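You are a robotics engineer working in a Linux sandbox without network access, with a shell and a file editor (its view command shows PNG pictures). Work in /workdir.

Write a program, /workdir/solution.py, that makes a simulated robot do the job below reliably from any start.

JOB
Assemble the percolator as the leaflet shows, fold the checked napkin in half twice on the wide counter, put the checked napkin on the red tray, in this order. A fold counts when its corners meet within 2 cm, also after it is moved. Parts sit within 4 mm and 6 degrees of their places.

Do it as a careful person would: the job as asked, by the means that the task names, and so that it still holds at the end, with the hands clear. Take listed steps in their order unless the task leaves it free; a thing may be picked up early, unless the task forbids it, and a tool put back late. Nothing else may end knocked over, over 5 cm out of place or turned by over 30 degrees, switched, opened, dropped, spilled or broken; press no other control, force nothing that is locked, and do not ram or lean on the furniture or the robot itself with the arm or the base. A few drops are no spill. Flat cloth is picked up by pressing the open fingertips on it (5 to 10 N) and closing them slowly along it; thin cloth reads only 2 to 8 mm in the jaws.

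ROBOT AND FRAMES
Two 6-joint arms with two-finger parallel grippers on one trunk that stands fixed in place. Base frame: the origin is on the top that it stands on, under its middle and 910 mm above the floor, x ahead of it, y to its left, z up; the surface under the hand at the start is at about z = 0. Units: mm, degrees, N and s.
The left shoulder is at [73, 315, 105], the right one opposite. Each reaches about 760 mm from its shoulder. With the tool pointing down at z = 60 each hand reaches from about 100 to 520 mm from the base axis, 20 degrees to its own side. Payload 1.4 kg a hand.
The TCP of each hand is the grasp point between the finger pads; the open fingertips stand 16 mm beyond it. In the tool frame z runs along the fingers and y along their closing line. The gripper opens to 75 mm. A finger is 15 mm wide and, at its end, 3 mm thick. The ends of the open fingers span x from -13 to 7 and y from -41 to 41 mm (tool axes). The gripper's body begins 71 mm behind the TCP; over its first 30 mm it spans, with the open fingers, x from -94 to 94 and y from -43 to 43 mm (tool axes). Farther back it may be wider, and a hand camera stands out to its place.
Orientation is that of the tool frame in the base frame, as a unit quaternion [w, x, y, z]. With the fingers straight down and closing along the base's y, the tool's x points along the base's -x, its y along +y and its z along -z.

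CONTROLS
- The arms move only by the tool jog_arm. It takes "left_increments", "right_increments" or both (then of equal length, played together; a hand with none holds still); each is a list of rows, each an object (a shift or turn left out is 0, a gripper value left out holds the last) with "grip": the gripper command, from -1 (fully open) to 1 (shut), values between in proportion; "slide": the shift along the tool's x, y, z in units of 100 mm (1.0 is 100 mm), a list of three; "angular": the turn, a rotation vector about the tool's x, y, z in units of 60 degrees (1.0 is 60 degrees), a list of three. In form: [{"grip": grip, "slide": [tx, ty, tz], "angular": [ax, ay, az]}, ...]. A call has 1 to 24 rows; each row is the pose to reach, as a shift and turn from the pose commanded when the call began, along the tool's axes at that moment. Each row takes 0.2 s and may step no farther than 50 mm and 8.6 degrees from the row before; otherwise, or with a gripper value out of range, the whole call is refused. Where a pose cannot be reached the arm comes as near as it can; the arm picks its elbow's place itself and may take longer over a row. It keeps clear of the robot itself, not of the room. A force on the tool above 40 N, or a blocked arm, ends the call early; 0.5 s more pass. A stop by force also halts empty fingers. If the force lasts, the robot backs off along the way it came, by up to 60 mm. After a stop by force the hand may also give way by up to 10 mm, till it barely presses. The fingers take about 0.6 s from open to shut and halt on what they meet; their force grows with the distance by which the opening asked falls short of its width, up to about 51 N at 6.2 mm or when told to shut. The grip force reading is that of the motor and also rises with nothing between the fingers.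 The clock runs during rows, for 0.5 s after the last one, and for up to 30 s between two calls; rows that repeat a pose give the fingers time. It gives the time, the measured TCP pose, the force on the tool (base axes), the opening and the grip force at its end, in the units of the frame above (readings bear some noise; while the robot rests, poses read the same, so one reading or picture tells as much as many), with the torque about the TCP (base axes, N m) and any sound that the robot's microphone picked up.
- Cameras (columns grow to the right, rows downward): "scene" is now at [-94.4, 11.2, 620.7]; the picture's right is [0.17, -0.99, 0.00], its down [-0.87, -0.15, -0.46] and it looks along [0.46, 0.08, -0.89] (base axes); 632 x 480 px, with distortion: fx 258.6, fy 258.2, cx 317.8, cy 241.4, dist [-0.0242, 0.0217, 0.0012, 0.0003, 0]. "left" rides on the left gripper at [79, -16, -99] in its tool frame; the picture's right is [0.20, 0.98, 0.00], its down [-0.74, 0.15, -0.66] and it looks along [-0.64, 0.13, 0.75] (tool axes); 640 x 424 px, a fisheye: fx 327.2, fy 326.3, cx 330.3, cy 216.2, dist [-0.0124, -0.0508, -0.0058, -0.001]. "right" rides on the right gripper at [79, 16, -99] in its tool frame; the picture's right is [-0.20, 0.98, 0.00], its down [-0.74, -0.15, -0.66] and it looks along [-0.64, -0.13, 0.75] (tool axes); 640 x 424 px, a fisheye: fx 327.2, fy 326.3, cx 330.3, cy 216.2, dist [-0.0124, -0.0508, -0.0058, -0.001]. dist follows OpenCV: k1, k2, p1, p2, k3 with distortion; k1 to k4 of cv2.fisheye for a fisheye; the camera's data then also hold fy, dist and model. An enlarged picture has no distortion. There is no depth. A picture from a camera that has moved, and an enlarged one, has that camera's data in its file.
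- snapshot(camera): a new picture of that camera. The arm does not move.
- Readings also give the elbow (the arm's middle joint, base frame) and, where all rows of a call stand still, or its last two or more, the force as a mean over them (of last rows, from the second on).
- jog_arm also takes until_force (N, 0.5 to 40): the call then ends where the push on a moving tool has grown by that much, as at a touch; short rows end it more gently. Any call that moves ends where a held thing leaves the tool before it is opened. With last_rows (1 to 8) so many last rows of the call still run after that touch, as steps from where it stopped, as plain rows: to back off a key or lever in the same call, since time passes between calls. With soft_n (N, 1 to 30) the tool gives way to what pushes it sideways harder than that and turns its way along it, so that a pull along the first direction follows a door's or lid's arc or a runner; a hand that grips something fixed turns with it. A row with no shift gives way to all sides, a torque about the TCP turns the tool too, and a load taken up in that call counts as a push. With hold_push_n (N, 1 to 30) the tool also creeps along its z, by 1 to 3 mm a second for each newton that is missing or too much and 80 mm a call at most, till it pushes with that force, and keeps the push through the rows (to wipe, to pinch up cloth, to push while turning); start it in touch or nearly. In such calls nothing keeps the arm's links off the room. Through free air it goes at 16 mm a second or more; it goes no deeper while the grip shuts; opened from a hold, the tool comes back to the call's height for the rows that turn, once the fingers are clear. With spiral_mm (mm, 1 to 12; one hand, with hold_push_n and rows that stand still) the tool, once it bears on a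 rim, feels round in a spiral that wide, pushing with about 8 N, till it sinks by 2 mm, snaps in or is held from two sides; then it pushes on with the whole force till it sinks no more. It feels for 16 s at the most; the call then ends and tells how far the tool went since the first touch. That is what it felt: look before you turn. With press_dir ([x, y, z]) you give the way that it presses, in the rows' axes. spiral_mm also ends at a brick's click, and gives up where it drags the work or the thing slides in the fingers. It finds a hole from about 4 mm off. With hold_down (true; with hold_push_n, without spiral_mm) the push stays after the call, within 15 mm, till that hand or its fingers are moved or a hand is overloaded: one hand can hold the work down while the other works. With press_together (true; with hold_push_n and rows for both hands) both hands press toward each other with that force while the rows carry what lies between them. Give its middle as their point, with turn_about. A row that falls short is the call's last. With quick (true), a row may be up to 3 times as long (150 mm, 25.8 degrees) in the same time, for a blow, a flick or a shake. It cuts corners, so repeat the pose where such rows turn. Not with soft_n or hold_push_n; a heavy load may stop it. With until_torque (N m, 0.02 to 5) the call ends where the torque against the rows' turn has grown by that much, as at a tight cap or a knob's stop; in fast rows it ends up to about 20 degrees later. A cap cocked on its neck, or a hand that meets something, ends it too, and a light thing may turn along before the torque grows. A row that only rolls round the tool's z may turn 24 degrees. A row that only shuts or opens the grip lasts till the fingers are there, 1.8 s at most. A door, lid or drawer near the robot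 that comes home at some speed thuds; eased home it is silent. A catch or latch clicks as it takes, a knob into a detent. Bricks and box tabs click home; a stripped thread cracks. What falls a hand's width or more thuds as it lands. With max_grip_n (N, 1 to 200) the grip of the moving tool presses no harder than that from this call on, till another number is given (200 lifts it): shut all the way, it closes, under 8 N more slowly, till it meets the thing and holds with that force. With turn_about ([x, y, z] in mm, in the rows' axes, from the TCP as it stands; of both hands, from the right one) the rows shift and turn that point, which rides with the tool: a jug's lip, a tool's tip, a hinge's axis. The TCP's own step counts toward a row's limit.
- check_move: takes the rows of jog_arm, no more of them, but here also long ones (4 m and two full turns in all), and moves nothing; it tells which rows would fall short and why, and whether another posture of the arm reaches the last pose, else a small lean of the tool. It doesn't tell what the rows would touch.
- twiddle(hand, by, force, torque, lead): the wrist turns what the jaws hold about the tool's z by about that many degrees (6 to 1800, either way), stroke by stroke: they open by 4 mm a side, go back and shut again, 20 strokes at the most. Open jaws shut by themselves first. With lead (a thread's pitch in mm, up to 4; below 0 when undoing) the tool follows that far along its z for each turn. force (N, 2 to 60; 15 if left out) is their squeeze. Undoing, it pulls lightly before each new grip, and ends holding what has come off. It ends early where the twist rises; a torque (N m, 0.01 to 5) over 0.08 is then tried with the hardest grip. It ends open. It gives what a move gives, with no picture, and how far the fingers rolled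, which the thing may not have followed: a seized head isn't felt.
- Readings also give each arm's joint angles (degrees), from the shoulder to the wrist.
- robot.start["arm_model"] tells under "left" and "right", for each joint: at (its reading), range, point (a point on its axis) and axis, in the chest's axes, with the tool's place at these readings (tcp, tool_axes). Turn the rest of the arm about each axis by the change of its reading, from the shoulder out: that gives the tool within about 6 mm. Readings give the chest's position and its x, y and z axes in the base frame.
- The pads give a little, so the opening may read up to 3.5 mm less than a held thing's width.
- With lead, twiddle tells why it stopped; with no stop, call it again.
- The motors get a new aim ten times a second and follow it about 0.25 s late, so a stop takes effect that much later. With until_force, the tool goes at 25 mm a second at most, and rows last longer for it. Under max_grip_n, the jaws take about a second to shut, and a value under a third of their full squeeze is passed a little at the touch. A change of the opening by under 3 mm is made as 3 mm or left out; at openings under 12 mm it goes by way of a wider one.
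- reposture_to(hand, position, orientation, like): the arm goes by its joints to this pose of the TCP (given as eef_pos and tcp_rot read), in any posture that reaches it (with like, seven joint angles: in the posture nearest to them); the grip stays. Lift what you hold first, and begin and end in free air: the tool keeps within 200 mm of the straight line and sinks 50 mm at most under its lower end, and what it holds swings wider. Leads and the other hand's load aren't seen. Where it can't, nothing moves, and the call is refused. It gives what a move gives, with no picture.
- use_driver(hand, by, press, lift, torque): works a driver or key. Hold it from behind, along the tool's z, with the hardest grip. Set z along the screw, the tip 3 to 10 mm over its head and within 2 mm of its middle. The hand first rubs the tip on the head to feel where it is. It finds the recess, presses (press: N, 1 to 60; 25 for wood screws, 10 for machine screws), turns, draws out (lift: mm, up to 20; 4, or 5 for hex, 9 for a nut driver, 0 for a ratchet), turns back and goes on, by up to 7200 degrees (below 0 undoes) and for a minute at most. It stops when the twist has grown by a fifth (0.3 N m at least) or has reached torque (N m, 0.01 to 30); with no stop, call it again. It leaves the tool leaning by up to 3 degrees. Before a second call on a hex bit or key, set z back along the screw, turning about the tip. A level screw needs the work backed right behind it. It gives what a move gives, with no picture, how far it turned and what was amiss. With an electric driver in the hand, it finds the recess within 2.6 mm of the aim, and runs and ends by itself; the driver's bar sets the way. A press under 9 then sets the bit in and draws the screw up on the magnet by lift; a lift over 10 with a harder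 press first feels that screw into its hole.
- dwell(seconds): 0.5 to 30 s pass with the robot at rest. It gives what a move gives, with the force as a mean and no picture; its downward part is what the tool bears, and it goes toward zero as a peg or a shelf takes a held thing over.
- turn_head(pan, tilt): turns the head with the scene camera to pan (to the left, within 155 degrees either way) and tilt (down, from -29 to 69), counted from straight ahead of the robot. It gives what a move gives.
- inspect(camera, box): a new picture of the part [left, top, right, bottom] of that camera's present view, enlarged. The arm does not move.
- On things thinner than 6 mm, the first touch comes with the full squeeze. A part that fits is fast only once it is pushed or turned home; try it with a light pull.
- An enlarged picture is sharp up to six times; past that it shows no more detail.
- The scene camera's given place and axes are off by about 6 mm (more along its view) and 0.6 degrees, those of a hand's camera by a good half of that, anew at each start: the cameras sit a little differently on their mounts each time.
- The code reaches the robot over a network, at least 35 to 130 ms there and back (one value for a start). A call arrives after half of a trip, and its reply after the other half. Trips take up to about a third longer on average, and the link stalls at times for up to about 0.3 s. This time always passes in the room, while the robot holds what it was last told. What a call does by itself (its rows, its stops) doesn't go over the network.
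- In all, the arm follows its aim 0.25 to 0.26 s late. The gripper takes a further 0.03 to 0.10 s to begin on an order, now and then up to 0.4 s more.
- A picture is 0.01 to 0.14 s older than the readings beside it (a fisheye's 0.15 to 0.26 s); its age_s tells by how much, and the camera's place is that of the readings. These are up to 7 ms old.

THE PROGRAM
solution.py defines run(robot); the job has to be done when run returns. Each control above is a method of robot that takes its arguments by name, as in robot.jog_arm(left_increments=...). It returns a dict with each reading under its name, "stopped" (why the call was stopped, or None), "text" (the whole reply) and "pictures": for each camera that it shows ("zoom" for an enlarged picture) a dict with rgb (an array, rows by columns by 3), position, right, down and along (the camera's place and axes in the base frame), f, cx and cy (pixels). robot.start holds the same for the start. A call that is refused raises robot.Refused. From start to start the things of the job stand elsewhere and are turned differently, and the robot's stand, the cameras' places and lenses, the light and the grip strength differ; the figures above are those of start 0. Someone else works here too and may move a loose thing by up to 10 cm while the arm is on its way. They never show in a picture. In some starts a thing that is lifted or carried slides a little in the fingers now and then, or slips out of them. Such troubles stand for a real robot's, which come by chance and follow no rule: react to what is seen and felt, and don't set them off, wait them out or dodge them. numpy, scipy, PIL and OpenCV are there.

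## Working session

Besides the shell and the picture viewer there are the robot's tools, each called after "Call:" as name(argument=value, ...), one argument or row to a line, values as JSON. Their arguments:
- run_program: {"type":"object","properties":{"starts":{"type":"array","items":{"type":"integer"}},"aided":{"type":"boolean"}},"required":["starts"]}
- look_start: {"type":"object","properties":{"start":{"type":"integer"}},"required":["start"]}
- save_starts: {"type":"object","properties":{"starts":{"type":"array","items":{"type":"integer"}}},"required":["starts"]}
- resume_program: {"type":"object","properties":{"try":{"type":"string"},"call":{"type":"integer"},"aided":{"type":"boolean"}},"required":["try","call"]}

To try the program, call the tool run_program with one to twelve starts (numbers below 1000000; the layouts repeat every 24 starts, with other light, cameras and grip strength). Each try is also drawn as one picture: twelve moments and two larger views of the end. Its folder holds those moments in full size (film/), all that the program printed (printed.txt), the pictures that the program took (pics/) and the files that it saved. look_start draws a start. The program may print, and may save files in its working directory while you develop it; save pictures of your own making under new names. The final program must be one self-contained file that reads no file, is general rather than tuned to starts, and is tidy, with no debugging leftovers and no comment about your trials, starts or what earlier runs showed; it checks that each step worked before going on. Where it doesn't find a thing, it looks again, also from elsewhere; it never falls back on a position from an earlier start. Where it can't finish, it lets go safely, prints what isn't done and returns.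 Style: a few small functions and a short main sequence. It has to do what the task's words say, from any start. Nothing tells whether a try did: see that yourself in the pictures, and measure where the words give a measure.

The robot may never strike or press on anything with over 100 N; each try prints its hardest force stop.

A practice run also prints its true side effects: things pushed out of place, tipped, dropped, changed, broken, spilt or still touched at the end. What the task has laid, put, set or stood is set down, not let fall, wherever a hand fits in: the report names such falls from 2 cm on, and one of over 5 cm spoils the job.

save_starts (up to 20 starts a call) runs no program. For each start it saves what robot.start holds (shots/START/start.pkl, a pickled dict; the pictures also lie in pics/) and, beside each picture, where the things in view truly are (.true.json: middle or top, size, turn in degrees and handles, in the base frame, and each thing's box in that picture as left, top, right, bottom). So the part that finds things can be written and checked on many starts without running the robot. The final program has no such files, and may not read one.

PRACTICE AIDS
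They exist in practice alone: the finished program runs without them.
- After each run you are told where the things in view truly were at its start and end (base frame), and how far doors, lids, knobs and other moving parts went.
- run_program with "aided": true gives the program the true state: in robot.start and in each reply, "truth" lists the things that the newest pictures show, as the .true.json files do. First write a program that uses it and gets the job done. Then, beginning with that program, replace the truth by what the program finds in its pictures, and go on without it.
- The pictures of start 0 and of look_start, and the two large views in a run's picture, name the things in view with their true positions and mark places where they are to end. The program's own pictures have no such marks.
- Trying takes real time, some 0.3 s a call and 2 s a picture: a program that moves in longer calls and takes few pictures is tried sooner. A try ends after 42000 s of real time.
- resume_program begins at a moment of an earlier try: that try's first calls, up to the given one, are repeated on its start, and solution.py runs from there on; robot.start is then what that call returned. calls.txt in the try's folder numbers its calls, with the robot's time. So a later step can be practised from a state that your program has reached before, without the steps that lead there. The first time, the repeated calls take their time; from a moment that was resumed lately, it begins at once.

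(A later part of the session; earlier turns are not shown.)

```bash
cd /workdir && cat dev/src/a_geometry.py dev/src/b_robot.py
```

```text
"""Assemble the percolator, fold the checked napkin twice and lay it on the red tray."""
import os, pickle  # dbg
import re
from collections import namedtuple
from contextlib import suppress

import cv2
import numpy as np
from scipy.ndimage import grey_erosion, uniform_filter1d
from scipy.spatial.transform import Rotation

UP = np.array([0.0, 0.0, 1.0])
FLAT = np.array([1.0, 1.0, 0.0])


class Trouble(Exception):
    """A step went wrong in a way that may be worth another attempt."""


def attempt(step, *arguments, tries):
    """Do a step, beginning it anew after trouble."""
    for left in reversed(range(tries)):
        try:
            return step(*arguments)
        except Trouble as trouble:
            say('TROUBLE', step.__name__, trouble)  # dbg
            if not left:
                raise
            print(f'Trying again: {trouble}')


QUIET = [0]  # dbg
def say(*a):  # dbg
    with np.printoptions(precision=1, suppress=True, linewidth=200), open('asm.txt' if QUIET[0] else 'out.txt', 'a') as f:  # dbg
        print(' '.join(' '.join(f'{x:.2f}' if isinstance(x, (float, np.floating)) else str(x) for x in a).split()), file=f)  # dbg
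# ---------------------------------------------------------------- geometry

def rigid(R=np.eye(3), p=(0, 0, 0)):
    T = np.eye(4)
    T[:3, :3], T[:3, 3] = R, p
    return T


def inv(T):
    return rigid(T[:3, :3].T, -T[:3, :3].T @ T[:3, 3])


def apply(T, points):
    return np.asarray(points, float) @ T[:3, :3].T + T[:3, 3]


def rotvec(v):
    return Rotation.from_rotvec(v).as_matrix()


def turn_of(R):
    return Rotation.from_matrix(R).as_rotvec()


def about_z(degrees):
    return rotvec(UP * np.radians(degrees))


def norm(v):
    return np.linalg.norm(v, axis=-1)


def unit(v):
    return np.asarray(v, float) / np.linalg.norm(v)


def heading(v):
    return np.degrees(np.arctan2(v[1], v[0]))


def towards(degrees):
    return about_z(degrees)[:, 0]


def at_height(p, z):
    return np.array([p[0], p[1], z], float)


def shift(T, d):
    return rigid(T[:3, :3], T[:3, 3] + d)


def gap(A, B):
    """Shift and turn (base axes) that lead from pose A to pose B."""
    return np.r_[B[:3, 3] - A[:3, 3], turn_of(B[:3, :3] @ A[:3, :3].T)]


def nudge(T, d):
    return rigid(rotvec(d[3:]) @ T[:3, :3], T[:3, 3] + d[:3])


def line(A, B, step):
    d = gap(A, B)
    n = int(norm(d[:3]) / step) + 1
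    return [nudge(A, d * (i + 1) / n) for i in range(n)]


def crossing(rays):
    """The point nearest to the rays, each given by two points."""
    across = [np.eye(3) - np.outer(unit(b - a), unit(b - a)) for a, b in rays]
    return np.linalg.solve(sum(across), sum(P @ a for P, (a, _) in zip(across, rays)))


def circle(centre, radius, n=24):
    a = np.linspace(0, 2 * np.pi, n, endpoint=False)
    return np.asarray(centre, float) + radius * np.c_[np.cos(a), np.sin(a), 0 * a]


def lattice(*axes):
    return np.array(np.meshgrid(*axes, indexing='ij'), float).reshape(len(axes), -1).T


def plane(lo, hi, z, res):
    x, y = np.meshgrid(np.arange(lo[0], hi[0], res), np.arange(lo[1], hi[1], res), indexing='ij')
    return np.dstack([x, y, 0 * x + z])


TIP = np.array([-3.0, 0.0, 16.0])  # between the fingertips, in the tool frame


def tips_at(p, yaw, lean=0):
    """Tool pose with the fingertips at p, pointing down but leaning towards yaw."""
    R = Rotation.from_euler('ZY', [yaw, 180 - lean], degrees=True).as_matrix()
    return rigid(R, np.asarray(p, float) - R @ TIP)


def tilted(T, way, degrees):
    """The tool pose T, turned about its fingertips so that it points more that way."""
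    R = rotvec(np.cross(way, UP) * np.radians(degrees)) @ T[:3, :3]
    return rigid(R, apply(T, TIP) - R @ TIP)


# ---------------------------------------------------------------- pictures

def sample(image, uv):
    """The image's values at the pixels uv; NaN outside it."""
    uv = np.asarray(uv, np.float32)
    return cv2.remap(image, uv[..., 0], uv[..., 1], cv2.INTER_LINEAR,
                     borderMode=cv2.BORDER_CONSTANT, borderValue=(np.nan,) * 4)


def blur(image, sigma):
    return cv2.GaussianBlur(image.astype(np.float32), (0, 0), sigma)


class View:
    """A picture with its camera, and a mask of what is hidden by the hand or its load."""

    def __init__(self, picture):
        self.rgb = picture['rgb'].astype(np.float32)
        self.hidden = np.zeros(self.rgb.shape[:2], np.uint8)
        self.f = np.array([picture['f'], picture.get('fy', picture['f'])])
        self.centre = np.array([picture['cx'], picture['cy']])
        self.model, self.k = picture.get('model'), picture.get('dist')
        axes = np.array([picture['right'], picture['down'], picture['along']]).T
        self.pose = rigid(Rotation.from_matrix(axes).as_matrix(), picture['position'])

    @property
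    def eye(self):
        return self.pose[:3, 3]

    def pixels(self, points):
        c, k = (np.asarray(points, float) - self.eye) @ self.pose[:3, :3], self.k
        if self.model == 'fisheye':
            r = np.hypot(c[..., 0], c[..., 1]) + 1e-9
            t = np.arctan2(r, c[..., 2])
            xy = c[..., :2] * (t * np.polyval([*k[::-1], 1], np.minimum(t, 1.3) ** 2) / r)[..., None]
        else:
            xy = c[..., :2] / np.maximum(c[..., 2:], 1e-3)
            if self.model == 'radial':
                r2 = np.sum(xy * xy, -1, keepdims=True)
                p = np.array([k[3], k[2]])
                xy = xy * (np.polyval([k[4], k[1], k[0], 1], r2) + 2 * (xy @ p)[..., None]) + p * r2
        return xy * self.f + self.centre

    def box(self, points):
        """The part of the picture that holds these points."""
        uv, size = self.pixels(points), np.array(self.rgb.shape[1::-1])
        lo = np.clip(uv.min(0), 0, size - 60)
        return [int(u) for u in (*lo, *np.clip(uv.max(0), lo + 60, size))]

    def hide(self, points):
        hull = cv2.convexHull(np.clip(self.pixels(points), -3000, 3000).astype(np.int32))
        cv2.fillConvexPoly(self.hidden, hull, 1)

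    def top_down(self, grid):
        """The colours at the points of a level grid; NaN where they aren't seen."""
        image = sample(np.where(self.hidden[..., None] > 0, np.float32('nan'), self.rgb), self.pixels(grid))
        d = grid - self.eye
        image[(-d[..., 2] < 0.25 * norm(d)) | (d @ self.pose[:3, 2] < 0.45 * norm(d))] = np.nan
        return image


# ---------------------------------------------------------------- the robot

JOINTS = [0, 1, 3, 4, 5, 6]  # the joints that move
DRIFT = np.diag(np.r_[np.full(6, np.radians(0.15)), 2, 2, 2] ** 2)
FINGER = np.array([(x, y, z) for z, xs, ys in ((17.5, (7, -9), (-1, 3.5)), (-45, (8, -60), (-1.5, 20)))
                   for x in xs for y in ys])
FINGER_OUTLINES = [  # (y, z) of the open fingers' edges as the left camera sees them against the tool's plane x = 0
    np.array([(-53.9, -23.2), (-46.9, -4.7), (-44.4, 10.3), (-42.4, 23.3), (-40.9, 24.1),
              (-39.4, 23.3), (-36.7, 10.3), (-34.9, -4.7), (-33.7, -23.2)]),
    np.array([(27, -23.2), (30.7, -4.7), (35, 11.5), (41, 22.8), (43.2, 24.8),
              (44.7, 23.5), (46.7, 11.5), (49.7, -4.7), (57, -21.2)])]
WRIST = np.array([-44, 0, -178])
HAND_BALLS = np.array([(-15, 22, -25, 24), (-15, -22, -25, 24), (-20, 34, -72, 26), (-20, -34, -72, 26),
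                       (-68, 32, -74, 26), (-68, -32, -74, 26), (-50, 0, -110, 42), (30, 0, -120, 15), (80, 0, -114, 32)], float)


def read_pose(reply, side):
    w, x, y, z = reply[side + '_tcp_rot']
    return rigid(Rotation.from_quat([x, y, z, w]).as_matrix(), reply[side + '_eef_pos'])


class Arm:
    """One arm. Its true pose is the read one with joint offsets and a shift that are learnt from pictures."""

    def __init__(self, rig, side):
        start = rig.robot.start
        model, chest = start['arm_model'][side], np.array(start['chest position'])
        self.rig, self.side, self.sign = rig, side, 1 if side == 'left' else -1
        self.zero, self.limits = np.radians(model['at'])[JOINTS], np.radians(model['range'])[JOINTS]
        self.points = np.array(model['point'])[JOINTS] + chest
        self.axes = np.array([unit(model['axis'][j]) for j in JOINTS])
        self.tool = rigid(Rotation.from_matrix(np.array(model['tool_axes']).T).as_matrix(), model['tcp'] + chest)
        self.base = self.points[0] * FLAT
        self.log = []  # dbg
        self.lens = View(start['pictures'][side])
        self.camera = inv(read_pose(start, side)) @ self.lens.pose
        self.offsets, self.bias, self.mount = np.zeros(6), np.zeros(3), np.zeros(3)
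        self.cov = np.diag(np.r_[np.radians([1.5, 2, 2, 4, 3, 4]), 8, 8, 3] ** 2)

    def chain(self, q):
        """The tool's pose, its Jacobian and the joints' places at the angles q."""
        T, axes, points = np.eye(4), [], []
        for axis, point, angle in zip(self.axes, self.points, q - self.zero):
            axes.append(T[:3, :3] @ axis)
            points.append(apply(T, point))
            R = rotvec(axis * angle)
            T = T @ rigid(R, point - R @ point)
        T = T @ self.tool
        return T, np.c_[np.cross(axes, T[:3, 3] - points), axes].T, np.array(points)

    def invert(self, T, q):
        weight = np.array([1, 1, 1, 200, 200, 200])
        for _ in range(40):
            now, J, _ = self.chain(q)
            e, J = gap(now, T) * weight, J * weight[:, None]
            if np.abs(e).max() < 0.05:
                break
            dq = np.linalg.solve(J.T @ J + 25 * np.eye(6), J.T @ e)
            q = q + dq * min(1, 0.4 / np.abs(dq).max())
        return q, np.abs(e).max() < 0.5

    def solve(self, T):
        """The joint readings for the true pose T, and the degrees they have to spare."""
        q, found = self.invert(shift(T, -self.bias), np.radians([self.bearing(T[:3, 3]), 25, 80, 70, 90, 0]))
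        q = q - self.offsets
        return q, np.degrees(min(*(q - self.limits[:, 0]), *(self.limits[:, 1] - q))) if found else -99

    def update(self, reply):
        self.read, self.width = read_pose(reply, self.side), reply[self.side + '_width']
        self.moment = np.array(reply[self.side + '_moment'])
        self.q = self.invert(self.read, np.radians(reply[self.side + '_joint angles'])[JOINTS])[0]

    @property
    def pose(self):
        return shift(self.chain(self.q + self.offsets)[0], self.bias)

    @property
    def tip(self):
        return apply(self.pose, TIP)

    def bearing(self, p):
        return heading(p - self.base)

    def raised(self, T, z):
        """The pose T with its tips at the height z, leaning outward by as much more as the joints need."""
        p = at_height(apply(T, TIP), z)
        for angle in np.arange(0, 90, 2):
            pose = tilted(shift(T, p - apply(T, TIP)), towards(self.bearing(p)), angle)
            if self.solve(pose)[1] > 3:
                return pose
        raise Trouble(f'the {self.side} hand cannot reach {np.round(p)}')

    def swing(self, goal):
        """A path to the goal that curves round the arm's base."""
        ends = [(self.bearing(T[:3, 3]), norm((T[:3, 3] - self.base)[:2]), T[2, 3]) for T in (self.pose, goal)]
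        first, last = (about_z(-end[0]) @ T[:3, :3] for end, T in zip(ends, (self.pose, goal)))
        turn = turn_of(last @ first.T)
        return [rigid(about_z(a) @ rotvec(turn * i / 4) @ first, self.base + r * towards(a) + UP * z)
                for i, (a, r, z) in enumerate(np.linspace(*ends, 5))][1:]

    def clearance(self, T, posts=()):
        """The room (mm) between the hand at T and its own arm or the posts (place, radius, top), and the hand as balls."""
        q, spare = self.solve(T)
        _, J, (_, shoulder, elbow, *wrist, _) = self.chain(q)
        balls = np.vstack([apply(T, HAND_BALLS[:, :3]), *wrist, apply(T, WRIST) + 60 * J[3:, 4]])
        radii = np.r_[HAND_BALLS[:, 3], 45, 42, 38]
        link = elbow - shoulder
        along = np.clip((balls - shoulder) @ link / (link @ link), 0, 1)
        room = [norm(balls - shoulder - along[:, None] * link) - 36, np.r_[999, 999, balls[2:, 2]]]
        for place, radius, top in (*posts, (self.base, 58, 150)):
            room.append(np.hypot(np.maximum(norm((balls - place)[:, :2]) - radius, 0), np.maximum(balls[:, 2] - top, 0)))
        return min(np.min(room - radii), 3 * spare) if spare > 2 else spare - 100, np.c_[balls, radii]

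    def sensitivity(self, p):
        """How the place and turn of the hand at the point p depend on the offsets and the shift."""
        T, J, _ = self.chain(self.q + self.offsets)
        J[:3] += np.cross(J[3:].T, p - T[:3, 3]).T
        return np.c_[J, np.eye(6, 3)]

    def learn(self, p, error, sigma):
        """Kalman update with the seen error of the hand's place and turn at the point p."""
        H, cov = self.sensitivity(p), self.cov + DRIFT
        gain = cov @ H.T @ np.linalg.inv(H @ cov @ H.T + np.diag(sigma) ** 2)
        step = gain @ error
        self.offsets, self.bias, self.cov = self.offsets + step[:6], self.bias + step[6:], cov - gain @ H @ cov

    def learn_height(self, p, z, sigma):
        self.learn(p, [0, 0, z - p[2], 0, 0, 0], [99, 99, sigma, 1, 1, 1])

    def look(self, points=None):
        """A picture of the hand's camera, enlarged on the points if there are any."""
        robot = self.rig.robot
        self.lens.pose = self.pose @ shift(self.camera, self.mount)
        if points is None:
            view = View(robot.snapshot(camera=self.side)['pictures'][self.side])
        else:
            view = View(robot.inspect(camera=self.side, box=self.lens.box(points))['pictures']['zoom'])
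        view.pose = self.pose @ shift(inv(self.read) @ view.pose, self.mount)
        for sign in (-1, 1):
            view.hide(apply(self.pose, (FINGER + [0, self.width / 2, 0]) * [1, sign, 1]))
        return view

    def find_mount(self):
        """Work out where the camera sits from where it shows the fully open fingers."""
        view, mirror = self.look(), np.array([1, self.sign, 1])
        grid = np.roll(plane((-75, -45), (75, 40), 0, 0.25), 1, -1) * mirror
        image = np.sqrt(np.nan_to_num(sample(view.rgb, view.pixels(apply(self.pose, grid)))))
        gy, gz = np.gradient(cv2.GaussianBlur(image, (0, 0), 1.5), axis=(0, 1))
        eye, rows, values = apply(inv(self.pose), view.eye), [], []
        for outline in FINGER_OUTLINES:
            score = 0
            for a, b in zip(outline, outline[1:]):
                t = unit(b - a)
                edge = np.sqrt(norm(gy * t[1] - gz * t[0])) - 0.5 * np.sqrt(norm(gy * t[0] + gz * t[1]))
                for i, j in np.round((np.linspace(a, b, 10)[1:-1] + [75, 45]) * 4).astype(int):
                    score = score + edge[i - 48:i + 49, j - 48:j + 49]
            seen = np.array(np.unravel_index(cv2.GaussianBlur(score, (0, 0), 1).argmax(), score.shape)) / 4 - 12
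            ray = unit(np.r_[0, outline[4] + seen] * mirror - eye)
            rows.append(np.eye(3) - np.outer(ray, ray))
            values.append(rows[-1] @ (np.r_[0, outline[4]] * mirror - eye))
        A, b = np.vstack(rows), np.concatenate(values)
        move = np.linalg.solve(A.T @ A + 0.0025 * np.eye(3), A.T @ b)
        say('mount', self.side, move, np.abs(A @ move - b).max())  # dbg
        if np.abs(A @ move - b).max() > 0.8:
            return False
        self.mount = self.mount + move
        return True


class Rig:
    """Both arms and the scene camera."""

    def __init__(self, robot):
        self.robot, self.clicked, self.on_cloth = robot, False, False
        self.arms = self.left, self.right = Arm(self, 'left'), Arm(self, 'right')
        self.lens = View(robot.start['pictures']['scene'])
        for arm in self.arms:
            arm.update(robot.start)

    def jog(self, rows, **options):
        """Play the rows, and tell whether all of them ran. Cloth that springs off the pads merely ends the call."""
        try:
            reply = self.robot.jog_arm(**{arm.side + '_increments': r for arm, r in rows.items()}, **options)
        except self.robot.Refused as refusal:
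            say('REFUSED', str(refusal)[:200])  # dbg
            raise Trouble(str(refusal))
        for arm in self.arms:
            arm.update(reply)
        self.clicked |= bool(re.search('^heard.*(snap|click)', reply['text'], re.MULTILINE))
        notes = [l[:230] for l in reply['text'].split('\n') if 'reach' in l or 'leant' in l or l.startswith('heard')]  # dbg
        if reply['stopped'] or notes: say('NOTE', str(reply['stopped'])[:130], notes)  # dbg
        if reply['stopped'] and not (self.on_cloth and 'left the tool' in reply['stopped']):
            raise Trouble(reply['stopped'])
        return not reply['stopped']

    def go(self, paths, step=40, turn=8, width=None, **options):
        """Lead the arms together through their true poses, by at most `step` mm and `turn` degrees a row."""
        arms = list(paths)
        origin = now = [arm.read for arm in arms]
        rows, stages = [], list(zip(*(path if isinstance(path, list) else [path] for path in paths.values())))
        for goals in stages:
            gaps = np.array([gap(T, arm.chain(arm.solve(goal)[0])[0]) for arm, T, goal in zip(arms, now, goals)])
            n = int(max(*norm(gaps[:, :3]) / step, *np.degrees(norm(gaps[:, 3:])) / turn)) + 1
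            rows += [[nudge(T, d * (i + 1) / n) for T, d in zip(now, gaps)] for i in range(n)]
            now = rows[-1]
        while rows:
            batch = {arm: [jog_row(inv(origin[k]) @ row[k], width) for row in rows[:24]] for k, arm in enumerate(arms)}
            if self.jog(batch, **options):
                origin, rows = rows[:24][-1], rows[24:]
            else:
                passed = np.argmin([norm(gap(arms[0].pose, goals[0])) for goals in stages])
                return self.go(dict(zip(arms, map(list, zip(*stages[passed:])))), step, turn, width, **options)

    def settle(self, goals, tolerance=1.5, **options):
        """Go to the goals, and make up for what the soft joints fall short by."""
        self.go(goals, **options)
        for _ in range(2):
            short = {arm: T for arm, T in goals.items()
                     if norm(gap(arm.pose, T) * [1, 1, 1, 100, 100, 100]) > tolerance}
            if short:
                self.go(short)

    def jaws(self, arm, *widths):
        self.jog({arm: [jog_row(np.eye(4), width) for width in widths]})

    def push(self, arm, force, rows, **options):
        """Press straight down with that force for so many rows."""
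        self.jog({arm: [jog_row(np.eye(4), None)] * rows}, hold_push_n=force, press_dir=downward(arm), **options)

    def level(self, arms, force):
        """Rock the open, pressing hands till the fingertips of each bear about alike."""
        for arm in list(arms) * 8:
            axis = unit(np.cross(arm.pose[:3, 1], UP))
            excess = arm.moment @ axis / max(force * arm.width / 2000, 0.2)
            if abs(excess) > 0.4:
                arm.log.append(round(100 * arm.moment @ axis))  # dbg
                goal = tilted(arm.pose, np.cross(UP, axis), np.clip(excess * abs(excess), -0.6, 0.6))
                self.jog({arm: [jog_row(inv(arm.pose) @ goal, None)] * 2},
                         hold_push_n=force, press_dir=downward(arm), hold_down=True)

    def touch(self, arm, z, force=3, rows=5, **options):
        """Lower the fingertips on to a surface at the height z, and learn the hand's height from it."""
        self.push(arm, force, rows, **options)
        corners = apply(arm.pose, lattice((-8, 6), (-arm.width / 2, arm.width / 2), [16]))
        say('  touch', arm.side, corners[:, 2].min() - z)  # dbg
        arm.learn_height(corners[corners[:, 2].argmin()], z, 0.3)

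    def rise(self, arm, z):
        """Take the hand straight up to the height z, leaning it as far as that needs."""
        if arm.tip[2] < z:
            self.go({arm: [arm.raised(arm.pose, h) for h in np.linspace(arm.tip[2], z, 4)[1:]]}, step=25)

    def withdraw(self):
        """Lower any cloth that is held, let go, and take the hands up."""
        holding = [arm for arm in self.arms if self.on_cloth and 0.5 < arm.width < 12 and arm.tip[2] > 20]
        with suppress(Trouble):
            self.go({arm: arm.raised(arm.pose, 18) for arm in holding}, step=10)
        for arm in self.arms:
            with suppress(Trouble):
                if arm.width < 30:
                    self.jaws(arm, *[arm.width + 15] * 2)
            attempt(self.rise, arm, 200, tries=3)

    def park(self):
        """Hold the hands high, out of the scene camera's way."""
        goals = {arm: tips_at(arm.base + [280, 0, 375], 0, 70) for arm in self.arms}
        self.go({arm: arm.swing(T) for arm, T in goals.items() if norm(gap(arm.pose, T)[:3]) > 30}, step=45)

    def scene(self, xs, ys, zs=(0,)):
        """An enlarged picture of the scene camera that holds this region."""
        return View(self.robot.inspect(camera='scene', box=self.lens.box(lattice(xs, ys, zs)))['pictures']['zoom'])


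def downward(*arms):
    """The way down in the tools' axes."""
    return unit(-sum(arm.pose[2, :3] for arm in arms)).tolist()


def jog_row(T, width):
    row = {'slide': (T[:3, 3] / 100).tolist(), 'angular': (np.degrees(turn_of(T[:3, :3])) / 60).tolist()}
    if width is not None:
        row['grip'] = float(1 - 2 * width / 75)
    return row
```

```bash
cd /workdir && cat dev/src/z_main.py dev/src/g_delivery.py dev/m_k26.py dev/m_lib.py dev/build.py rel.py sum.py tags.py
```

```text
# ---------------------------------------------------------------- the job

def run(robot):
    rig = Rig(robot)
    rig = resume(robot) if robot.start['t'] > 1 else Rig(Log(robot))  # dbg
    assembly, napkin = Assembly(rig), Napkin(rig)
    folding, delivery = Folding(napkin), Delivery(napkin)
    steps = [('assemble the percolator', assembly.run),
             ('fold the napkin', lambda: attempt(folding.fold, 1, tries=4)),
             ('fold it again', lambda: attempt(folding.fold, 2, tries=4)),
             ('put it on the tray', lambda: attempt(delivery.run, tries=5))]
    steps = steps[robot.start['t'] > 1:]  # dbg
    try:
        while steps:
            steps[0][1]()
            steps.pop(0)
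    except Trouble as trouble:
        QUIET[0] = 0; say('FAILED', trouble, *LOG)  # dbg
        print(f'Stopping, as {trouble}. Not done: {", ".join(name for name, _ in steps)}.')
        for way_out in (assembly.put_back, rig.withdraw, rig.park):
            with suppress(Trouble):
                way_out()
# ---------------------------------------------------------------- the way to the tray

HALF = 90  # half the side of the twice folded napkin
TOW = 108  # from its middle to where it is towed
POSES = np.stack(np.meshgrid(np.arange(100, 500, 10), np.arange(-300, 300, 10), np.arange(-30, 140, 6), indexing='ij'), -1)
STEPS = lattice(*[(-1, 0, 1)] * 3).astype(int)


def tightness(room):
    return 1 + (np.maximum(25 - room, 0) / 8) ** 2


def towed(poses, goal, share):
    """Where the napkin gets to from these poses (x, y, heading) on that share of a straight tow by its closed corner."""
    diagonal = np.exp(1j * np.radians(poses[..., 2] + 45))
    grip = poses[..., 0] + 1j * poses[..., 1] + TOW * diagonal
    way = np.exp(1j * np.angle(complex(*goal[:2]) - grip))
    length = share * (np.abs(complex(*goal[:2]) - grip) + TOW)
    skew = np.angle(diagonal / way)
    turn = 2 * np.arctan(np.tan(skew / 2) * np.exp(-length / 145)) - skew
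    middle = grip + way * length - TOW * diagonal * np.exp(1j * turn)
    return np.stack([middle.real, middle.imag, poses[..., 2] + np.degrees(turn)], -1)


def tow_cost(poses, tray, posts, base):
    """How bad it is to tow the napkin from these poses on to the tray."""
    path = np.array([towed(poses, tray[:3, 3], share) for share in np.linspace(0, 1, 10)])
    change, cramped = path[-1] - poses, 0
    for angle in np.radians([poses[..., 2] + 30, poses[..., 2] + 60]):
        finger = poses * FLAT + 115 * np.stack([np.cos(angle), np.sin(angle), 0 * angle], -1)
        cramped += np.maximum(185 - norm(finger - base), 0) + np.maximum(22 - off_tray(tray, finger), 0)
    effort = np.mean(tightness(oblong_room(path, (HALF, HALF), posts) + 10), 0)
    return effort * norm(change * FLAT) / 5 + (change[..., 2] / 8) ** 2 + (change[..., 2] / 18) ** 4 + 5 * cramped


def plan_lane(pose, tray, posts, base):
    """The poses (x, y, heading) through which the napkin slides to where it is best towed on to the tray."""
    square = lattice(*[np.linspace(-TRAY_HALF, TRAY_HALF, 9)] * 2, [0])
    rim = [(p, -10, 0) for p in apply(tray, square[np.abs(square).max(1) == TRAY_HALF])]
    costs, stop = tightness(oblong_room(POSES, (HALF, HALF), posts + rim)), tow_cost(POSES, tray, posts, base)
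    to_go, lengths = stop, 0.5 * norm(STEPS)
    for _ in range(90):
        to_go = np.minimum(stop, costs + grey_erosion(to_go, structure=-lengths.reshape(3, 3, 3), mode='nearest'))
    index, path = np.unravel_index(norm(POSES - pose).argmin(), stop.shape), [pose]
    while to_go[index] < stop[index] - 4 * (len(path) == 1):
        options = np.clip(index + STEPS, 0, np.array(stop.shape) - 1)
        index = tuple(options[np.argmin(to_go[tuple(options.T)] + lengths)])
        path.append(POSES[index])
    return uniform_filter1d(np.array(path + path[-1:] * 2, float), 5, axis=0, mode='nearest') if path[1:] else []


class Delivery:
    """Takes the folded napkin to the tray. It stays lying all the way, as its layers would slip if it hung."""

    def __init__(self, napkin):
        self.rig, self.napkin = napkin.rig, napkin
        self.heading, self.tray = 0, None  # the way that the second crease faces

    def follow(self, path):
        """Find the napkin after a move through these poses, and which of its sides is the second crease."""
        poses = np.array([self.pose, *path])[::-1]
        self.napkin.look(poses[0] * FLAT)
        distances = norm(poses * FLAT - self.napkin.middle)
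        expected = poses[np.argmax(distances < distances.min() + 30), 2]
        self.heading = expected + (heading(self.napkin.forward) - expected + 45) % 90 - 45

    @property
    def pose(self):
        return at_height(self.napkin.middle, self.heading)

    @property
    def tip(self):
        """The place of the closed corner, which stands about 10 mm high."""
        shown, eye = outermost(self.napkin.rim, towards(self.heading + 45)), self.rig.lens.eye
        return shown + (eye - shown) * FLAT * 10 / eye[2]

    def motions(self, poses):
        """The motions that take the napkin from where it lies to these poses (x, y, heading)."""
        return [motion(self.napkin.middle, change * FLAT, change[2]) for change in poses - self.pose]

    def stage(self):
        """Slide the napkin round the pot, till it lies before the tray."""
        rig, napkin = self.rig, self.napkin
        posts = napkin.barriers
        for _ in range(10):
            pose = self.pose
            path = plan_lane(pose, self.tray, posts, rig.left.base)
            if len(path) < 5:
                return
            arm = rig.right if pose[1] < -120 else rig.left
            reach = np.maximum(norm((path - pose) * FLAT) / 170, (path[:, 1] + 170) / 100 * (arm is rig.right))
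            path = path[np.maximum.accumulate(reach) < 1]
            say('lane', pose.round(), path[-1].round(), oblong_room(path, (HALF, HALF), posts).min())  # dbg
            napkin.slide(arm, napkin.middle, self.motions(path))
            self.follow(path)
        raise Trouble('the napkin does not get to the tray')

    def tow(self):
        """Squeeze the tip of the closed corner, where all layers hang together, and draw the napkin over the tray's rim."""
        rig, napkin, arm, way = self.rig, self.napkin, self.rig.left, towards(self.heading + 45)
        tip = at_height(self.tip, TRAY_FLOOR * (off_tray(self.tray, self.tip) < 0))
        path = [towed(self.pose, self.tray[:3, 3], share) for share in np.linspace(0.1, 1, 10)]
        motions = self.motions(path)
        keep(rig)  # dbg
        napkin.approach(arm, tip - way * 13, heading(way) + np.array([0, 180]), [shift(M, UP * 30) for M in motions[::3]], 54, 3)
        close(arm, 'g')  # dbg
        with suppress(Trouble):
            rows = [jog_row(np.eye(4), width) for width in range(52, 12, -4)]
            rig.jog({arm: rows}, hold_push_n=1, press_dir=downward(arm))
        rig.jaws(arm, 0, 0, 0)
        say('squeezed', arm.width); close(arm, 'g')  # dbg
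        if arm.width < 1:
            raise Trouble('the fingers catch no cloth')
        held = arm.pose
        rig.go({arm: shift(held, UP * 40)}, step=10)
        rig.go({arm: [arm.raised(M @ held, 32) for M in motions]}, step=8)
        rig.go({arm: arm.raised(motions[-1] @ held, TRAY_FLOOR + 8)}, step=8)
        close(arm, 'g')  # dbg
        rig.jaws(arm, 20, 40, 54)
        rig.rise(arm, 200)
        self.follow(path)

    def tidy(self):
        """Slide the napkin clear of the tray's rim."""
        napkin = self.napkin
        for _ in range(3):
            say('tidy', off_tray(self.tray, napkin.rim).max())  # dbg
            if off_tray(self.tray, napkin.rim).max() < -9:
                return
            goal = at_height(self.tray[:3, 3], self.heading + (heading(self.tray[:3, 0]) - self.heading + 45) % 90 - 45)
            path = np.linspace(self.pose, goal, 6)[1:]
            napkin.slide(self.rig.left, at_height(napkin.middle, TRAY_FLOOR), self.motions(path))
            self.follow(path)

    def run(self):
        napkin = self.napkin
        napkin.survey(napkin.middle)
        self.follow([])
        pic(napkin, 'z'); keep(self.rig)  # dbg
        self.tray = find_tray(self.rig.scene((110, 620), (90, 640), (0, 20)))
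        if off_tray(self.tray, self.tip) > -35:
            self.stage()
        if off_tray(self.tray, napkin.middle) > -60:
            self.tow()
        self.tidy()
        pic(napkin, 'y')  # dbg
        if napkin.folds < 2 or off_tray(self.tray, napkin.rim).max() > 0:
            raise Trouble('the napkin does not lie folded on the tray')


def run(robot):
    if robot.start['t'] > 1: rig = resume(robot); napkin = Napkin(rig); quiet(napkin.look); napkin.posts = posts(rig)
    else: rig, napkin = setup(robot)
    rig.on_cloth = True; F = Folding(napkin)
    def pic(tag): m = napkin.middle; cv2.imwrite(f's999_{tag}.jpg', cv2.resize(rig.scene(m[0] + np.array([-130, 130]), m[1] + np.array([-150, 150])).rgb[..., ::-1].astype(np.uint8), (632, 480)))
    try:
        if napkin.sides.min() > 250: F.first_fold(); napkin.look()
        if napkin.sides.max() > 250: F.second_fold(); napkin.look(); pic('z')
        keep(rig)
    except Trouble as t: say('FAILED', t)
def nap(rig):
    t = [t for t in rig.robot.truth if t['name'] == 'checked napkin']
    return (np.array(t[0]['own_corners']), {k: v for k, v in t[0].items() if k not in ('name', 'own_corners', 'box')}) if t else (None, None)
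def start_no(): return int(os.getcwd().split('start')[-1].split('_')[0])
def variant(): return start_no() // 24
def shot(rig, tag, full=False):
    v = rig.scene((110, 600), (-460, 60)); C, t = nap(rig)
    if tag != 'x': cv2.imwrite(f's{rig.robot.n:03d}_{tag}.jpg', cv2.resize(v.rgb[..., ::-1].astype(np.uint8), (632, 480)))
    if C is not None and tag == 'look': say(tag, str(C.astype(int).tolist()).replace(' ', ''), norm(C - np.roll(C, -1, 0)).round(), norm(C[:2] - C[2:]).round(), 'z', t['top_z'], '#', rig.robot.n)
    return v
def hand(arm, tag):
    cv2.imwrite(f's{arm.rig.robot.n:03d}_{tag}.jpg', arm.look().rgb[..., ::-1].astype(np.uint8))
def keep(rig, *more):
    pickle.dump(([(a.offsets, a.bias, a.mount, a.cov) for a in rig.arms], dict(rig.robot.start)), open(f'/workdir/dev/cal_{start_no()}.pkl', 'wb'))
    if more: pickle.dump(more[1:], open(f'/workdir/dev/{more[0]}_{start_no()}.pkl', 'wb'))
    pickle.dump(([(a.offsets, a.bias, a.mount, a.cov) for a in rig.arms], more), open(f'/workdir/dev/st/{start_no()}_{rig.robot.t:.1f}.pkl', 'wb'))
def resume(robot):
    cal, start = pickle.load(open(f'/workdir/dev/cal_{start_no()}.pkl', 'rb')); log = Log(robot); now = log.start; log.start = start; rig = Rig(log)
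    import glob; fs = glob.glob(f'/workdir/dev/st/{start_no()}_*.pkl'); off = lambda f: abs(float(f[:-4].split('_')[-1]) - now['t'])
    if fs and off(min(fs, key=off)) < 1.5: cal, rig.more = pickle.load(open(min(fs, key=off), 'rb')); say('resumed with stored state')
    for a, c in zip(rig.arms, cal): a.offsets, a.bias, a.mount, a.cov = c; a.update(now)
    return rig
def close(arm, tag):
    v = arm.look(apply(arm.pose, lattice((-30, 50), (-60, 60), (-10, 20)))); cv2.imwrite(f's{arm.rig.robot.n:03d}_{tag}.jpg', cv2.resize(v.rgb[..., ::-1].astype(np.uint8), (632, 480)))
def run_no(): return int(os.path.basename(os.getcwd().split('_start')[0]))
def report(N):
    C, t = nap(N.rig)
    if C is None: say('look', N.middle[:2].round(), N.sides.round(), '#', N.rig.robot.n); return
    D = norm(C[:, None] - C); f = N.forward; rel = (C - C.mean(0)) @ np.c_[f, np.cross(UP, f)]
    say('look', N.middle[:2].round(), round(heading(f)), N.sides.round(), 'gaps', *[round(d) for d in D[np.triu_indices(4, 1)] if d < 200], str(rel.round().astype(int).tolist()).replace(' ', '') if D.max() < 200 else str(np.round((C[np.argsort(C[:, 2])[::-1]][[0]] * 0 + C[[2, 3] if D[1, 2] < 200 else [1, 3]] - C[[1, 0] if D[1, 2] < 200 else [0, 2]]) @ np.c_[f, np.cross(UP, f)]).astype(int).tolist()).replace(' ', '') * int(np.sort(D[0])[1] < 200), 'z', round(t['top_z']), '#', N.rig.robot.n)
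    return C
def setup(robot):
    global LID
    rig = Rig(Log(robot)); warm_up(rig); napkin = Napkin(rig); napkin.look()
    LID, keepit = POT, LID; napkin.posts = obstacles(rig); LID = keepit
    return rig, napkin
def quiet(f, *a):
    QUIET[0] = 1
    try: return f(*a)
    finally: QUIET[0] = 0
def tent(N):
    rig = N.rig; [hand(a, 't') for a in rig.arms]; C = nap(rig)[0]
    if C is None or N.C is None: return
    second = N.sides[1] < 250; pairs = [(rig.right, 3, 2), (rig.right, 0, 1)] if second else [(rig.right, 1, 2), (rig.left, 0, 3)]
    say('tent', *[f'{norm(C[j] - a.tip):.0f}-{norm(C[i] - a.tip):.0f}' for a, i, j in pairs], 'z', *[round(a.tip[2]) for a in rig.arms], '#', rig.robot.n)
def laid(N):
    rig = N.rig; close(rig.right, 'q'); C = nap(rig)[0]
    if C is not None and N.sides[1] < 250: say('laid', C.mean(0)[:2].round(), str((C - C.mean(0))[:, :2].round().astype(int).tolist()).replace(' ', ''), *[a.tip.round() for a in rig.arms])
def hung(N):
    rig = N.rig
    if N.sides[1] > 250: return
    hand(rig.right, 'h'); C = nap(rig)[0]
    if C is not None: say('hung', str((C - rig.right.tip).round().astype(int).tolist()).replace(' ', ''), round(rig.left.tip[2]))
def posts(rig):
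    global LID
    if start_no() in (3, 29, 42): return obstacles(rig)
    LID, keepit = POT, LID; p = obstacles(rig); LID = keepit; return p

def rel(N, tag, *pts):
    rig = N.rig; C = nap(rig)[0]
    if C is None or N.C is None: return
    f = N.forward; M = np.c_[-f, np.cross(UP, f), UP]
    say(tag, str(((C[[0, 3, 1, 2]] - N.C[0]) @ M).round().astype(int).tolist()).replace(' ', ''), *[((p - N.corners[2]) @ M).round().astype(int) for p in pts], '#', rig.robot.n)
FIRST = {}
def lengths(N, lying, f):
    rig = N.rig; m = np.mean(list(lying.values()), 0) + f * 85; v = rig.scene(m[0] + np.array([-130, 130]), m[1] + np.array([-150, 150]))
    cv2.imwrite(f's{rig.robot.n:03d}_l.jpg', cv2.resize(v.rgb[..., ::-1].astype(np.uint8), (632, 480)))
    N.rim = silhouette(layers(v, plane(m - 150, m + 150, 1, 1))); left = np.cross(UP, f)
    say('len', *[round((N.edge(m + left * a.sign * 50, f) - p) @ f) for a, p in lying.items()], round((N.edge(m, f) - N.edge(m, -f)) @ f))
LOG = []

def ints(v): return str(np.round(v).astype(int).tolist()).replace(' ', '')
def mapped(N): return nap(N.rig)[0] + FIRST['map']
def in_tool(N):
    FIRST['tool'] = apply(inv(N.rig.right.pose), mapped(N)[[0, 3]]); return FIRST['tool']
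def track(N, p):
    rig = N.rig
    for arm in rig.arms:
        v = arm.look(); im = np.ascontiguousarray(v.rgb[..., ::-1].astype(np.uint8))
        cv2.circle(im, tuple(int(u) for u in v.pixels(p)), 4, (0, 0, 255), -1)
        cv2.imwrite(f's{rig.robot.n:03d}_{arm.side[0].upper()}.jpg', im)
    if rig.robot.truth:
        C = mapped(N); say('trk', ints(rig.right.tip), 'D', ints(apply(inv(rig.right.pose), C[0])), 'N', ints(C[2][:2]), 'err', ints((p - C[2])[:2]))
def lengths(N, p):
    rig = N.rig; f = N.forward; left = np.cross(UP, f); m = p + f * 85 + left * 80; v = rig.scene(m[0] + np.array([-130, 130]), m[1] + np.array([-150, 150]))
    cv2.imwrite(f's{rig.robot.n:03d}_l.jpg', cv2.resize(v.rgb[..., ::-1].astype(np.uint8), (632, 480)))
    rim = silhouette(layers(v, plane(m - 150, m + 150, 1, 1)), 0.1) - p
    say('len', *[round(max(rim[np.abs(rim @ left - y) < 22] @ f, default=0)) for y in (22, 80, 140)])

def warp(F, v, crease, ex):
    f = F.forward; l = np.cross(UP, f); N = F.corner; u = np.arange(230, -30, -1.); w = np.arange(215, -45, -1.); arm = F.rig.right
    im = np.ascontiguousarray(np.nan_to_num(v.top_down(N + u[:, None, None] * f + w[None, :, None] * l + UP * 2))[..., ::-1].astype(np.uint8))
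    for p in (N, *[c for c in crease if np.isfinite(c).all()]): cv2.circle(im, (int(215 - (p - N) @ l), int(230 - (p - N) @ f)), 3, (0, 0, 255), -1)
    t = f'{N[0]:.0f}:{(arm.tip - N) @ f:.0f}' + (f'={ex[0]:.0f},{ex[1]:.0f}' if arm.tip[2] < 40 else f'/{arm.tip[2]:.0f}'); cv2.putText(im, t, (2, 250), 0, .55, (255, 255, 255), 1)
    if not 140 < (arm.tip - N) @ f < 175: LOG.append(t)
    cv2.imwrite(f's{F.rig.robot.n:03d}_{"R" if arm.tip[2] < 40 else "L"}.jpg', im)
def pic(napkin, tag): m = napkin.middle; cv2.imwrite(f's999_{tag}.jpg', cv2.resize(napkin.rig.scene(m[0] + np.array([-130, 130]), m[1] + np.array([-150, 150])).rgb[..., ::-1].astype(np.uint8), (632, 480)))
def where(rig, f, tag, arm=None):
    if len(tag) == 1: hand(arm or rig.right, tag)
    else: rig.right.look()
    C = nap(rig)[0]
    if C is None: return
    M = np.c_[-f, np.cross(UP, f), UP]; R = (C[[0, 3, 1]] - C[2]) @ M; FIRST.setdefault('N', C[2])
    say(' ', tag, ints(R[0]), ints(R[1]), ints(R[2, :2]), 'N', ints(((C[2] - FIRST['N']) @ M)[:2]))
import sys,glob,re
final='--final' in sys.argv; extra=[a for a in sys.argv[1:] if a.endswith('.py')]
files=sorted(glob.glob('/workdir/dev/src/[a-y]_*.py'))+([] if final else ['/workdir/dev/m_lib.py'])+(extra or ['/workdir/dev/src/z_main.py'])
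s=''.join(open(f).read() for f in files)
if final: s=''.join(l for l in s.splitlines(True) if not l.rstrip().endswith('# dbg'))
open('/workdir/solution.py','w').write(s); compile(s,'solution.py','exec'); print(len(s.splitlines()),'lines')

import dis,builtins,types
g={}; exec(compile(s,'solution.py','exec'),g)
def walk(c):
    for i in dis.get_instructions(c):
        if i.opname=='LOAD_GLOBAL' and i.argval not in g and not hasattr(builtins,i.argval): print('UNDEFINED',i.argval,c.co_name); globals()['bad']=1
    for k in c.co_consts:
        if isinstance(k,types.CodeType): walk(k)
bad=0; walk(compile(s,'solution.py','exec')); sys.exit(bad)
import sys,re,ast,numpy as np
for d in sys.argv[1:]:
    try: L=open(d+'/out.txt').read().split('\n')
    except: continue
    i=[k for k,l in enumerate(L) if l.startswith('down')]
    if not i: continue
    i=i[-1]; C=np.array(ast.literal_eval(L[i].split()[1])); lay=L[i-1][4:]
    nx=[l for l in L[i:] if l.startswith('look')][0]
    m=re.search(r'(\[\[.*\]\])',nx)
    sr=([""]+[l for l in L if l.startswith("scrape r")])[-1].split()[3:5]; sl=([""]+[l for l in L if l.startswith("scrape l")])[-1].split()[3:5]
    print(d[5:],'pre',str((C[:,:2]-C[3,:2])[:3].tolist()).replace(' ',''),'post',end=' ')
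    if m:
        P=np.array(ast.literal_eval(m.group(1)))
        if len(P)==4: P=P[[0,3,1,2]]*[-1,1]; print(str((P-P[3])[:3].tolist()).replace(' ',''),end=' ')
    print(*sr,'|',*sl,'|',lay[-28:])
import sys,re
for d in sys.argv[1:]:
    L=open(d+'/out.txt').read().split('\n'); o=[d.split('start')[1]]; last=None
    try: o+=[l[12:50] for l in open(d+'/asm.txt').read().split('\n') if l.startswith('TROUBLE')]
    except: pass
    for l in L:
        if l.startswith(('TROUBLE','FAILED','REFUSED')): o.append(l[:110])
        elif l.startswith('scrape'): m=re.search(r'\)\] (\S+) (\S+)',l); o.append(l[7]+m[2])
        elif l.startswith('lay'): o.append(' '.join(x.split(':')[1] for x in l.split()[1:]))
        elif l.startswith('squeezed'): o.append('sq'+l[9:12]); last=-9
        elif l.startswith('look') and 'gaps' in l:
            g=[int(x) for x in re.search(r'gaps([ \d]*)',l)[1].split()]
            if len(g)==2 and last is None: o.append(f'f1 {max(g)}'); last=-9
            if len(g)==2: n=l.split('#')[1]
            if len(g)==6 and abs(max(g)-last)>1:
                import numpy as np; C=np.array(eval(re.search(r'\[\[.*\]\]',l)[0]))
                o.append(f'G{max(g)}'+(str((C[[0,3,2]]-C[1]).tolist()).replace(' ','')+f'@{n.strip()},'+l.split('# ')[1])*(not any(x.startswith('G') for x in o))); last=max(g)
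    print(' | '.join(o))
import cv2,numpy as np,sys,glob
# tags.py "a b c:0 c:1" size dirs
tags=sys.argv[1].split(); S=int(sys.argv[2]); rows=[]
def g(im): return (255*(im/max(np.percentile(im,99),1)).clip(0,1)**.75).astype(np.uint8)
for d in sys.argv[3:]:
    ims=[]
    for t in tags:
        t,_,i=t.partition(':')
        try: im=cv2.imread(sorted(glob.glob(f'{d}/s*_{t}.jpg'))[int(i or -1)])
        except: im=np.zeros((480,632,3),np.uint8)
        im=im if im.shape[0]==260 else im[60:400,130:498] if t=='look' else im[60:440,110:522] if im.shape[0]==480 else im[:,90:550]
        ims.append(cv2.resize(g(im),(S,S*12//13),interpolation=cv2.INTER_AREA))
    r=np.hstack(ims); cv2.putText(r,d[5:],(2,14),0,.5,(0,255,255),1)
    n=-(-len(tags)*S//1950); k=-(-len(tags)//n); r=np.hstack([r,np.zeros((r.shape[0],(k*n-len(tags))*S,3),np.uint8)]); rows+=np.split(r,n,1)
cv2.imwrite('pics/m.png',np.vstack(rows))
```

```bash
cd /workdir && cp -r dev/src dev/src_ctx23a && cat dev/ed.py && cat dev/src/e_cloth_vision.py
```

```text
def sub(p,*pairs):
    p='/workdir/dev/src/'+p; s=open(p).read()
    for a,b in zip(pairs[::2],pairs[1::2]):
        assert a in s,(p,a); s=s.replace(a,b)
    open(p,'w').write(s)
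# ---------------------------------------------------------------- seeing the napkin

Layers = namedtuple('Layers', 'grid shown cloth counter checks')


def disk(radius):
    return cv2.getStructuringElement(cv2.MORPH_ELLIPSE, (2 * round(radius) + 1,) * 2)


def layers(view, grid):
    """On a level grid: where anything shows, the checked cloth and the green counter, and the checks' contrast."""
    res = grid[1, 0, 0] - grid[0, 0, 0]
    image = view.top_down(grid)
    seen = np.isfinite(image).all(-1)
    r, g, b = np.moveaxis(np.nan_to_num(image) + 4, -1, 0)
    counter, yellow = (r < 0.7 * g) & (b < 1.1 * g) & seen, (g - b) / (g + b)
    dots = (yellow > 0.2) & (r > 0.9 * g) & (r < 1.7 * g) & (g > 50) & seen
    level = blur(g * dots, 20 / res) / (blur(dots, 20 / res) + 1e-6)
    cloth = (cv2.dilate(dots.astype(np.uint8), disk(12 / res)) > 0) & ~counter & (g > 0.7 * level) & seen
    share = blur(cloth, 12 / res) + 1e-6
    checks = (yellow - blur(yellow * cloth, 12 / res) / share) * cloth
    return Layers(grid, seen, cloth, counter, checks / np.sqrt(blur(checks ** 2, 12 / res) / share + 1e-3))


COUNTER = plane((60, -540), (660, 100), 1, 2)


def overview(rig, grid):
    """The layers as the scene camera shows them, with the hands out of its way."""
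    rig.park()
    view = rig.scene(grid[[0, -1], 0, 0], grid[0, [0, -1], 1])
    cv2.imwrite(f's{rig.robot.n:03d}_look.jpg', cv2.resize(view.rgb[..., ::-1].astype(np.uint8), (632, 480)))  # dbg
    return layers(view, grid)


def calibrate(arm, reference, sigma=0.5):
    """Match the hand camera's picture of the napkin to the scene camera's, and learn the arm's errors from it."""
    view, move = arm.look(), np.zeros(6)
    start, H = view.pose, arm.sensitivity(view.eye)
    prior = np.linalg.inv(H @ (arm.cov + DRIFT) @ H.T + np.diag([1, 1, 1, .005, .005, .005]) ** 2)
    for scale in np.repeat((7, 4, 2, 1), 5):
        seen, rays = layers(view, reference.grid), reference.grid - view.eye
        known, both = (seen.cloth | seen.counter) & (reference.cloth | reference.counter), seen.cloth & reference.cloth
        terms = [(3 * seen.cloth, 3 * reference.cloth, known), (seen.checks, reference.checks, both)]
        A, b = prior.copy(), -prior @ move
        for mine, theirs, mask in terms[:2 if scale <= 2 else 1]:
            mine, theirs = (blur(image * mask, scale) / (blur(mask, scale) + 1e-3) for image in (mine, theirs))
            (gx, gy), error, d = np.array(np.gradient((mine + theirs) / 2, 2))[:, mask], (mine - theirs)[mask], rays[mask]
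            slope = np.c_[gx, gy, -(gx * d[:, 0] + gy * d[:, 1]) / d[:, 2]]
            J = np.c_[slope, np.cross(d, slope)]
            weighted = J.T * 0.5 / scale ** 2 / ((norm(d) / 200) ** 2 + 0.5) / (1 + (error / 0.7) ** 2)
            A, b = A + weighted @ J, b + weighted @ error
        move = move + np.linalg.solve(A, b)
        view.pose = nudge(start, move)
    match = np.corrcoef(seen.checks[both], reference.checks[both])[0, 1] if both.sum() > 200 else 0
    fits = match > 0.65 or match > 0.25 and np.mean((seen.cloth == reference.cloth)[known]) > 0.9
    if not fits or match < .6: say('cal', arm.side[0], (move * [1, 1, 1, 57, 57, 57]).round(), match, np.mean((seen.cloth == reference.cloth)[known]))  # dbg
    if fits:
        arm.learn(start[:3, 3], move, np.array([1, 1, 1, .01, .01, .01]) * sigma)
    return fits


def warm_up(rig):
    """Learn the left arm's errors from two looks at the napkin."""
    arm = rig.left
    for hand in rig.arms:
        rig.rise(hand, 200)
    reference = overview(rig, COUNTER)
    poses = [tips_at(p, arm.bearing(p) + roll, 10) for p, roll in (([300, -60, 0], 15), ([330, -20, 0], -15))]
    rig.go({arm: arm.swing(arm.raised(poses[0], 260))}, width=75)
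    for T in poses:
        rig.go({arm: arm.raised(T, 170)})
        if not arm.mount.any():
            arm.find_mount()
        calibrate(arm, reference)
    rig.rise(arm, 250)


def silhouette(seen, share=1.0):
    """The points on the rim of the largest piece of cloth, and of those that have at least that share of its area."""
    mask = cv2.morphologyEx(seen.cloth.astype(np.uint8), cv2.MORPH_OPEN, disk(1))
    rims = cv2.findContours(mask, cv2.RETR_EXTERNAL, cv2.CHAIN_APPROX_NONE)[0]
    largest = max(map(cv2.contourArea, rims), default=0)
    if largest < 800:
        raise Trouble('the napkin is not in sight')
    rim = np.vstack([rim for rim in rims if cv2.contourArea(rim) >= share * largest])
    return seen.grid[rim[:, 0, 1], rim[:, 0, 0]] * FLAT


def outermost(rim, way):
    """The corner of the rim that points that way."""
    reach = rim @ way
    return rim[reach > reach.max() - 2].mean(0) + 2 * way


def corners_of(rim):
    """The near left, near right, far right and far left corner of an oblong rim; a hidden one is where its sides meet."""
    points = rim[:, :2].astype(np.float32)
    box = cv2.boxPoints(cv2.minAreaRect(points))
    yaw, sides = (heading(box[1] - box[0]) + 45) % 90 - 45, []
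    for angle in (90, 180, 270, 0, 90):
        reach = rim @ towards(yaw + angle)
        dx, dy, x, y = cv2.fitLine(points[reach > reach.max() - 25], cv2.DIST_WELSCH, 3, 0.01, 0.01)[:, 0]
        sides.append(np.array([[x, y, 0], [x + dx, y + dy, 0]]))
    ways = [towards(yaw + angle) for angle in (135, 225, 315, 45)]
    pairs = [(outermost(rim, way), crossing(sides[i:i + 2])) for i, way in enumerate(ways)]
    return np.array([met if (met - shown) @ way > 11 else shown for (shown, met), way in zip(pairs, ways)])


def stands_free(seen, corner, way):
    """Whether the counter shows beyond the corner, so that it is not where something hides the cloth."""
    near = norm(seen.grid - corner - way * 4) < 10
    return np.mean(seen.counter[near]) > 0.5 and np.mean((seen.counter | seen.cloth)[near]) > 0.85


def corner_seen(arm, near, way, within):
    """Where the hand's camera shows the corner that is expected near that place, and at its height."""
    seen = layers(arm.look(), plane(near - 70, near + 70, near[2] + 1, 0.5))
    corner = outermost(silhouette(seen, 0.1), way) + UP * near[2]
    if norm(corner - near) > within or np.mean((seen.shown & ~seen.cloth)[norm(seen.grid - corner - way * 4) < 8]) < 0.5:
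        raise Trouble('the napkin is not where it was seen')
    return corner


MAST = np.array([40.0, 0.0, 0.0])


def obstacles(rig):
    """Posts (place, radius, top) that stand for the pot, its knob, handle and spout, the mast, the microwave and its handle."""
    pot, view = find_pot(rig, LID)
    ways = circle([0, 0, 0], 1, 72)
    ring = view.top_down(np.array([pot + r * ways + UP * z for r, z in ((55, 100), (65, 100), (75, 95), (75, 80))])) + 4
    black = (ring.max(-1) < 0.6 * np.nanmedian(ring.max(-1))) & (ring[..., 0] > 0.5 * ring[..., 1])
    handle = ways[np.argmax(black.mean(0) + 0.2 * ways @ unit(pot - view.eye))]
    grid = plane((200, -700), (600, -350), 0, 2)
    red, green, _ = np.moveaxis(np.nan_to_num(rig.scene((200, 600), (-700, -350)).top_down(grid)), -1, 0)
    level = np.log(blur(np.maximum(green - red, 0), 1) + 8)
    front = grid[0, 3 + np.clip(level[:, 6:] - level[:, :-6], 0, 1).mean(0).argmax(), 1]
    return [(pot, 44, 118), (pot, 10, 150), (pot + 65 * handle, 15, 110), (pot - 50 * handle, 10, 118),
            (MAST, 30, 600), (np.array([330, front - 5000, 0]), 5000, 300), (np.array([295, front - 20, 0]), 70, 300)]
```

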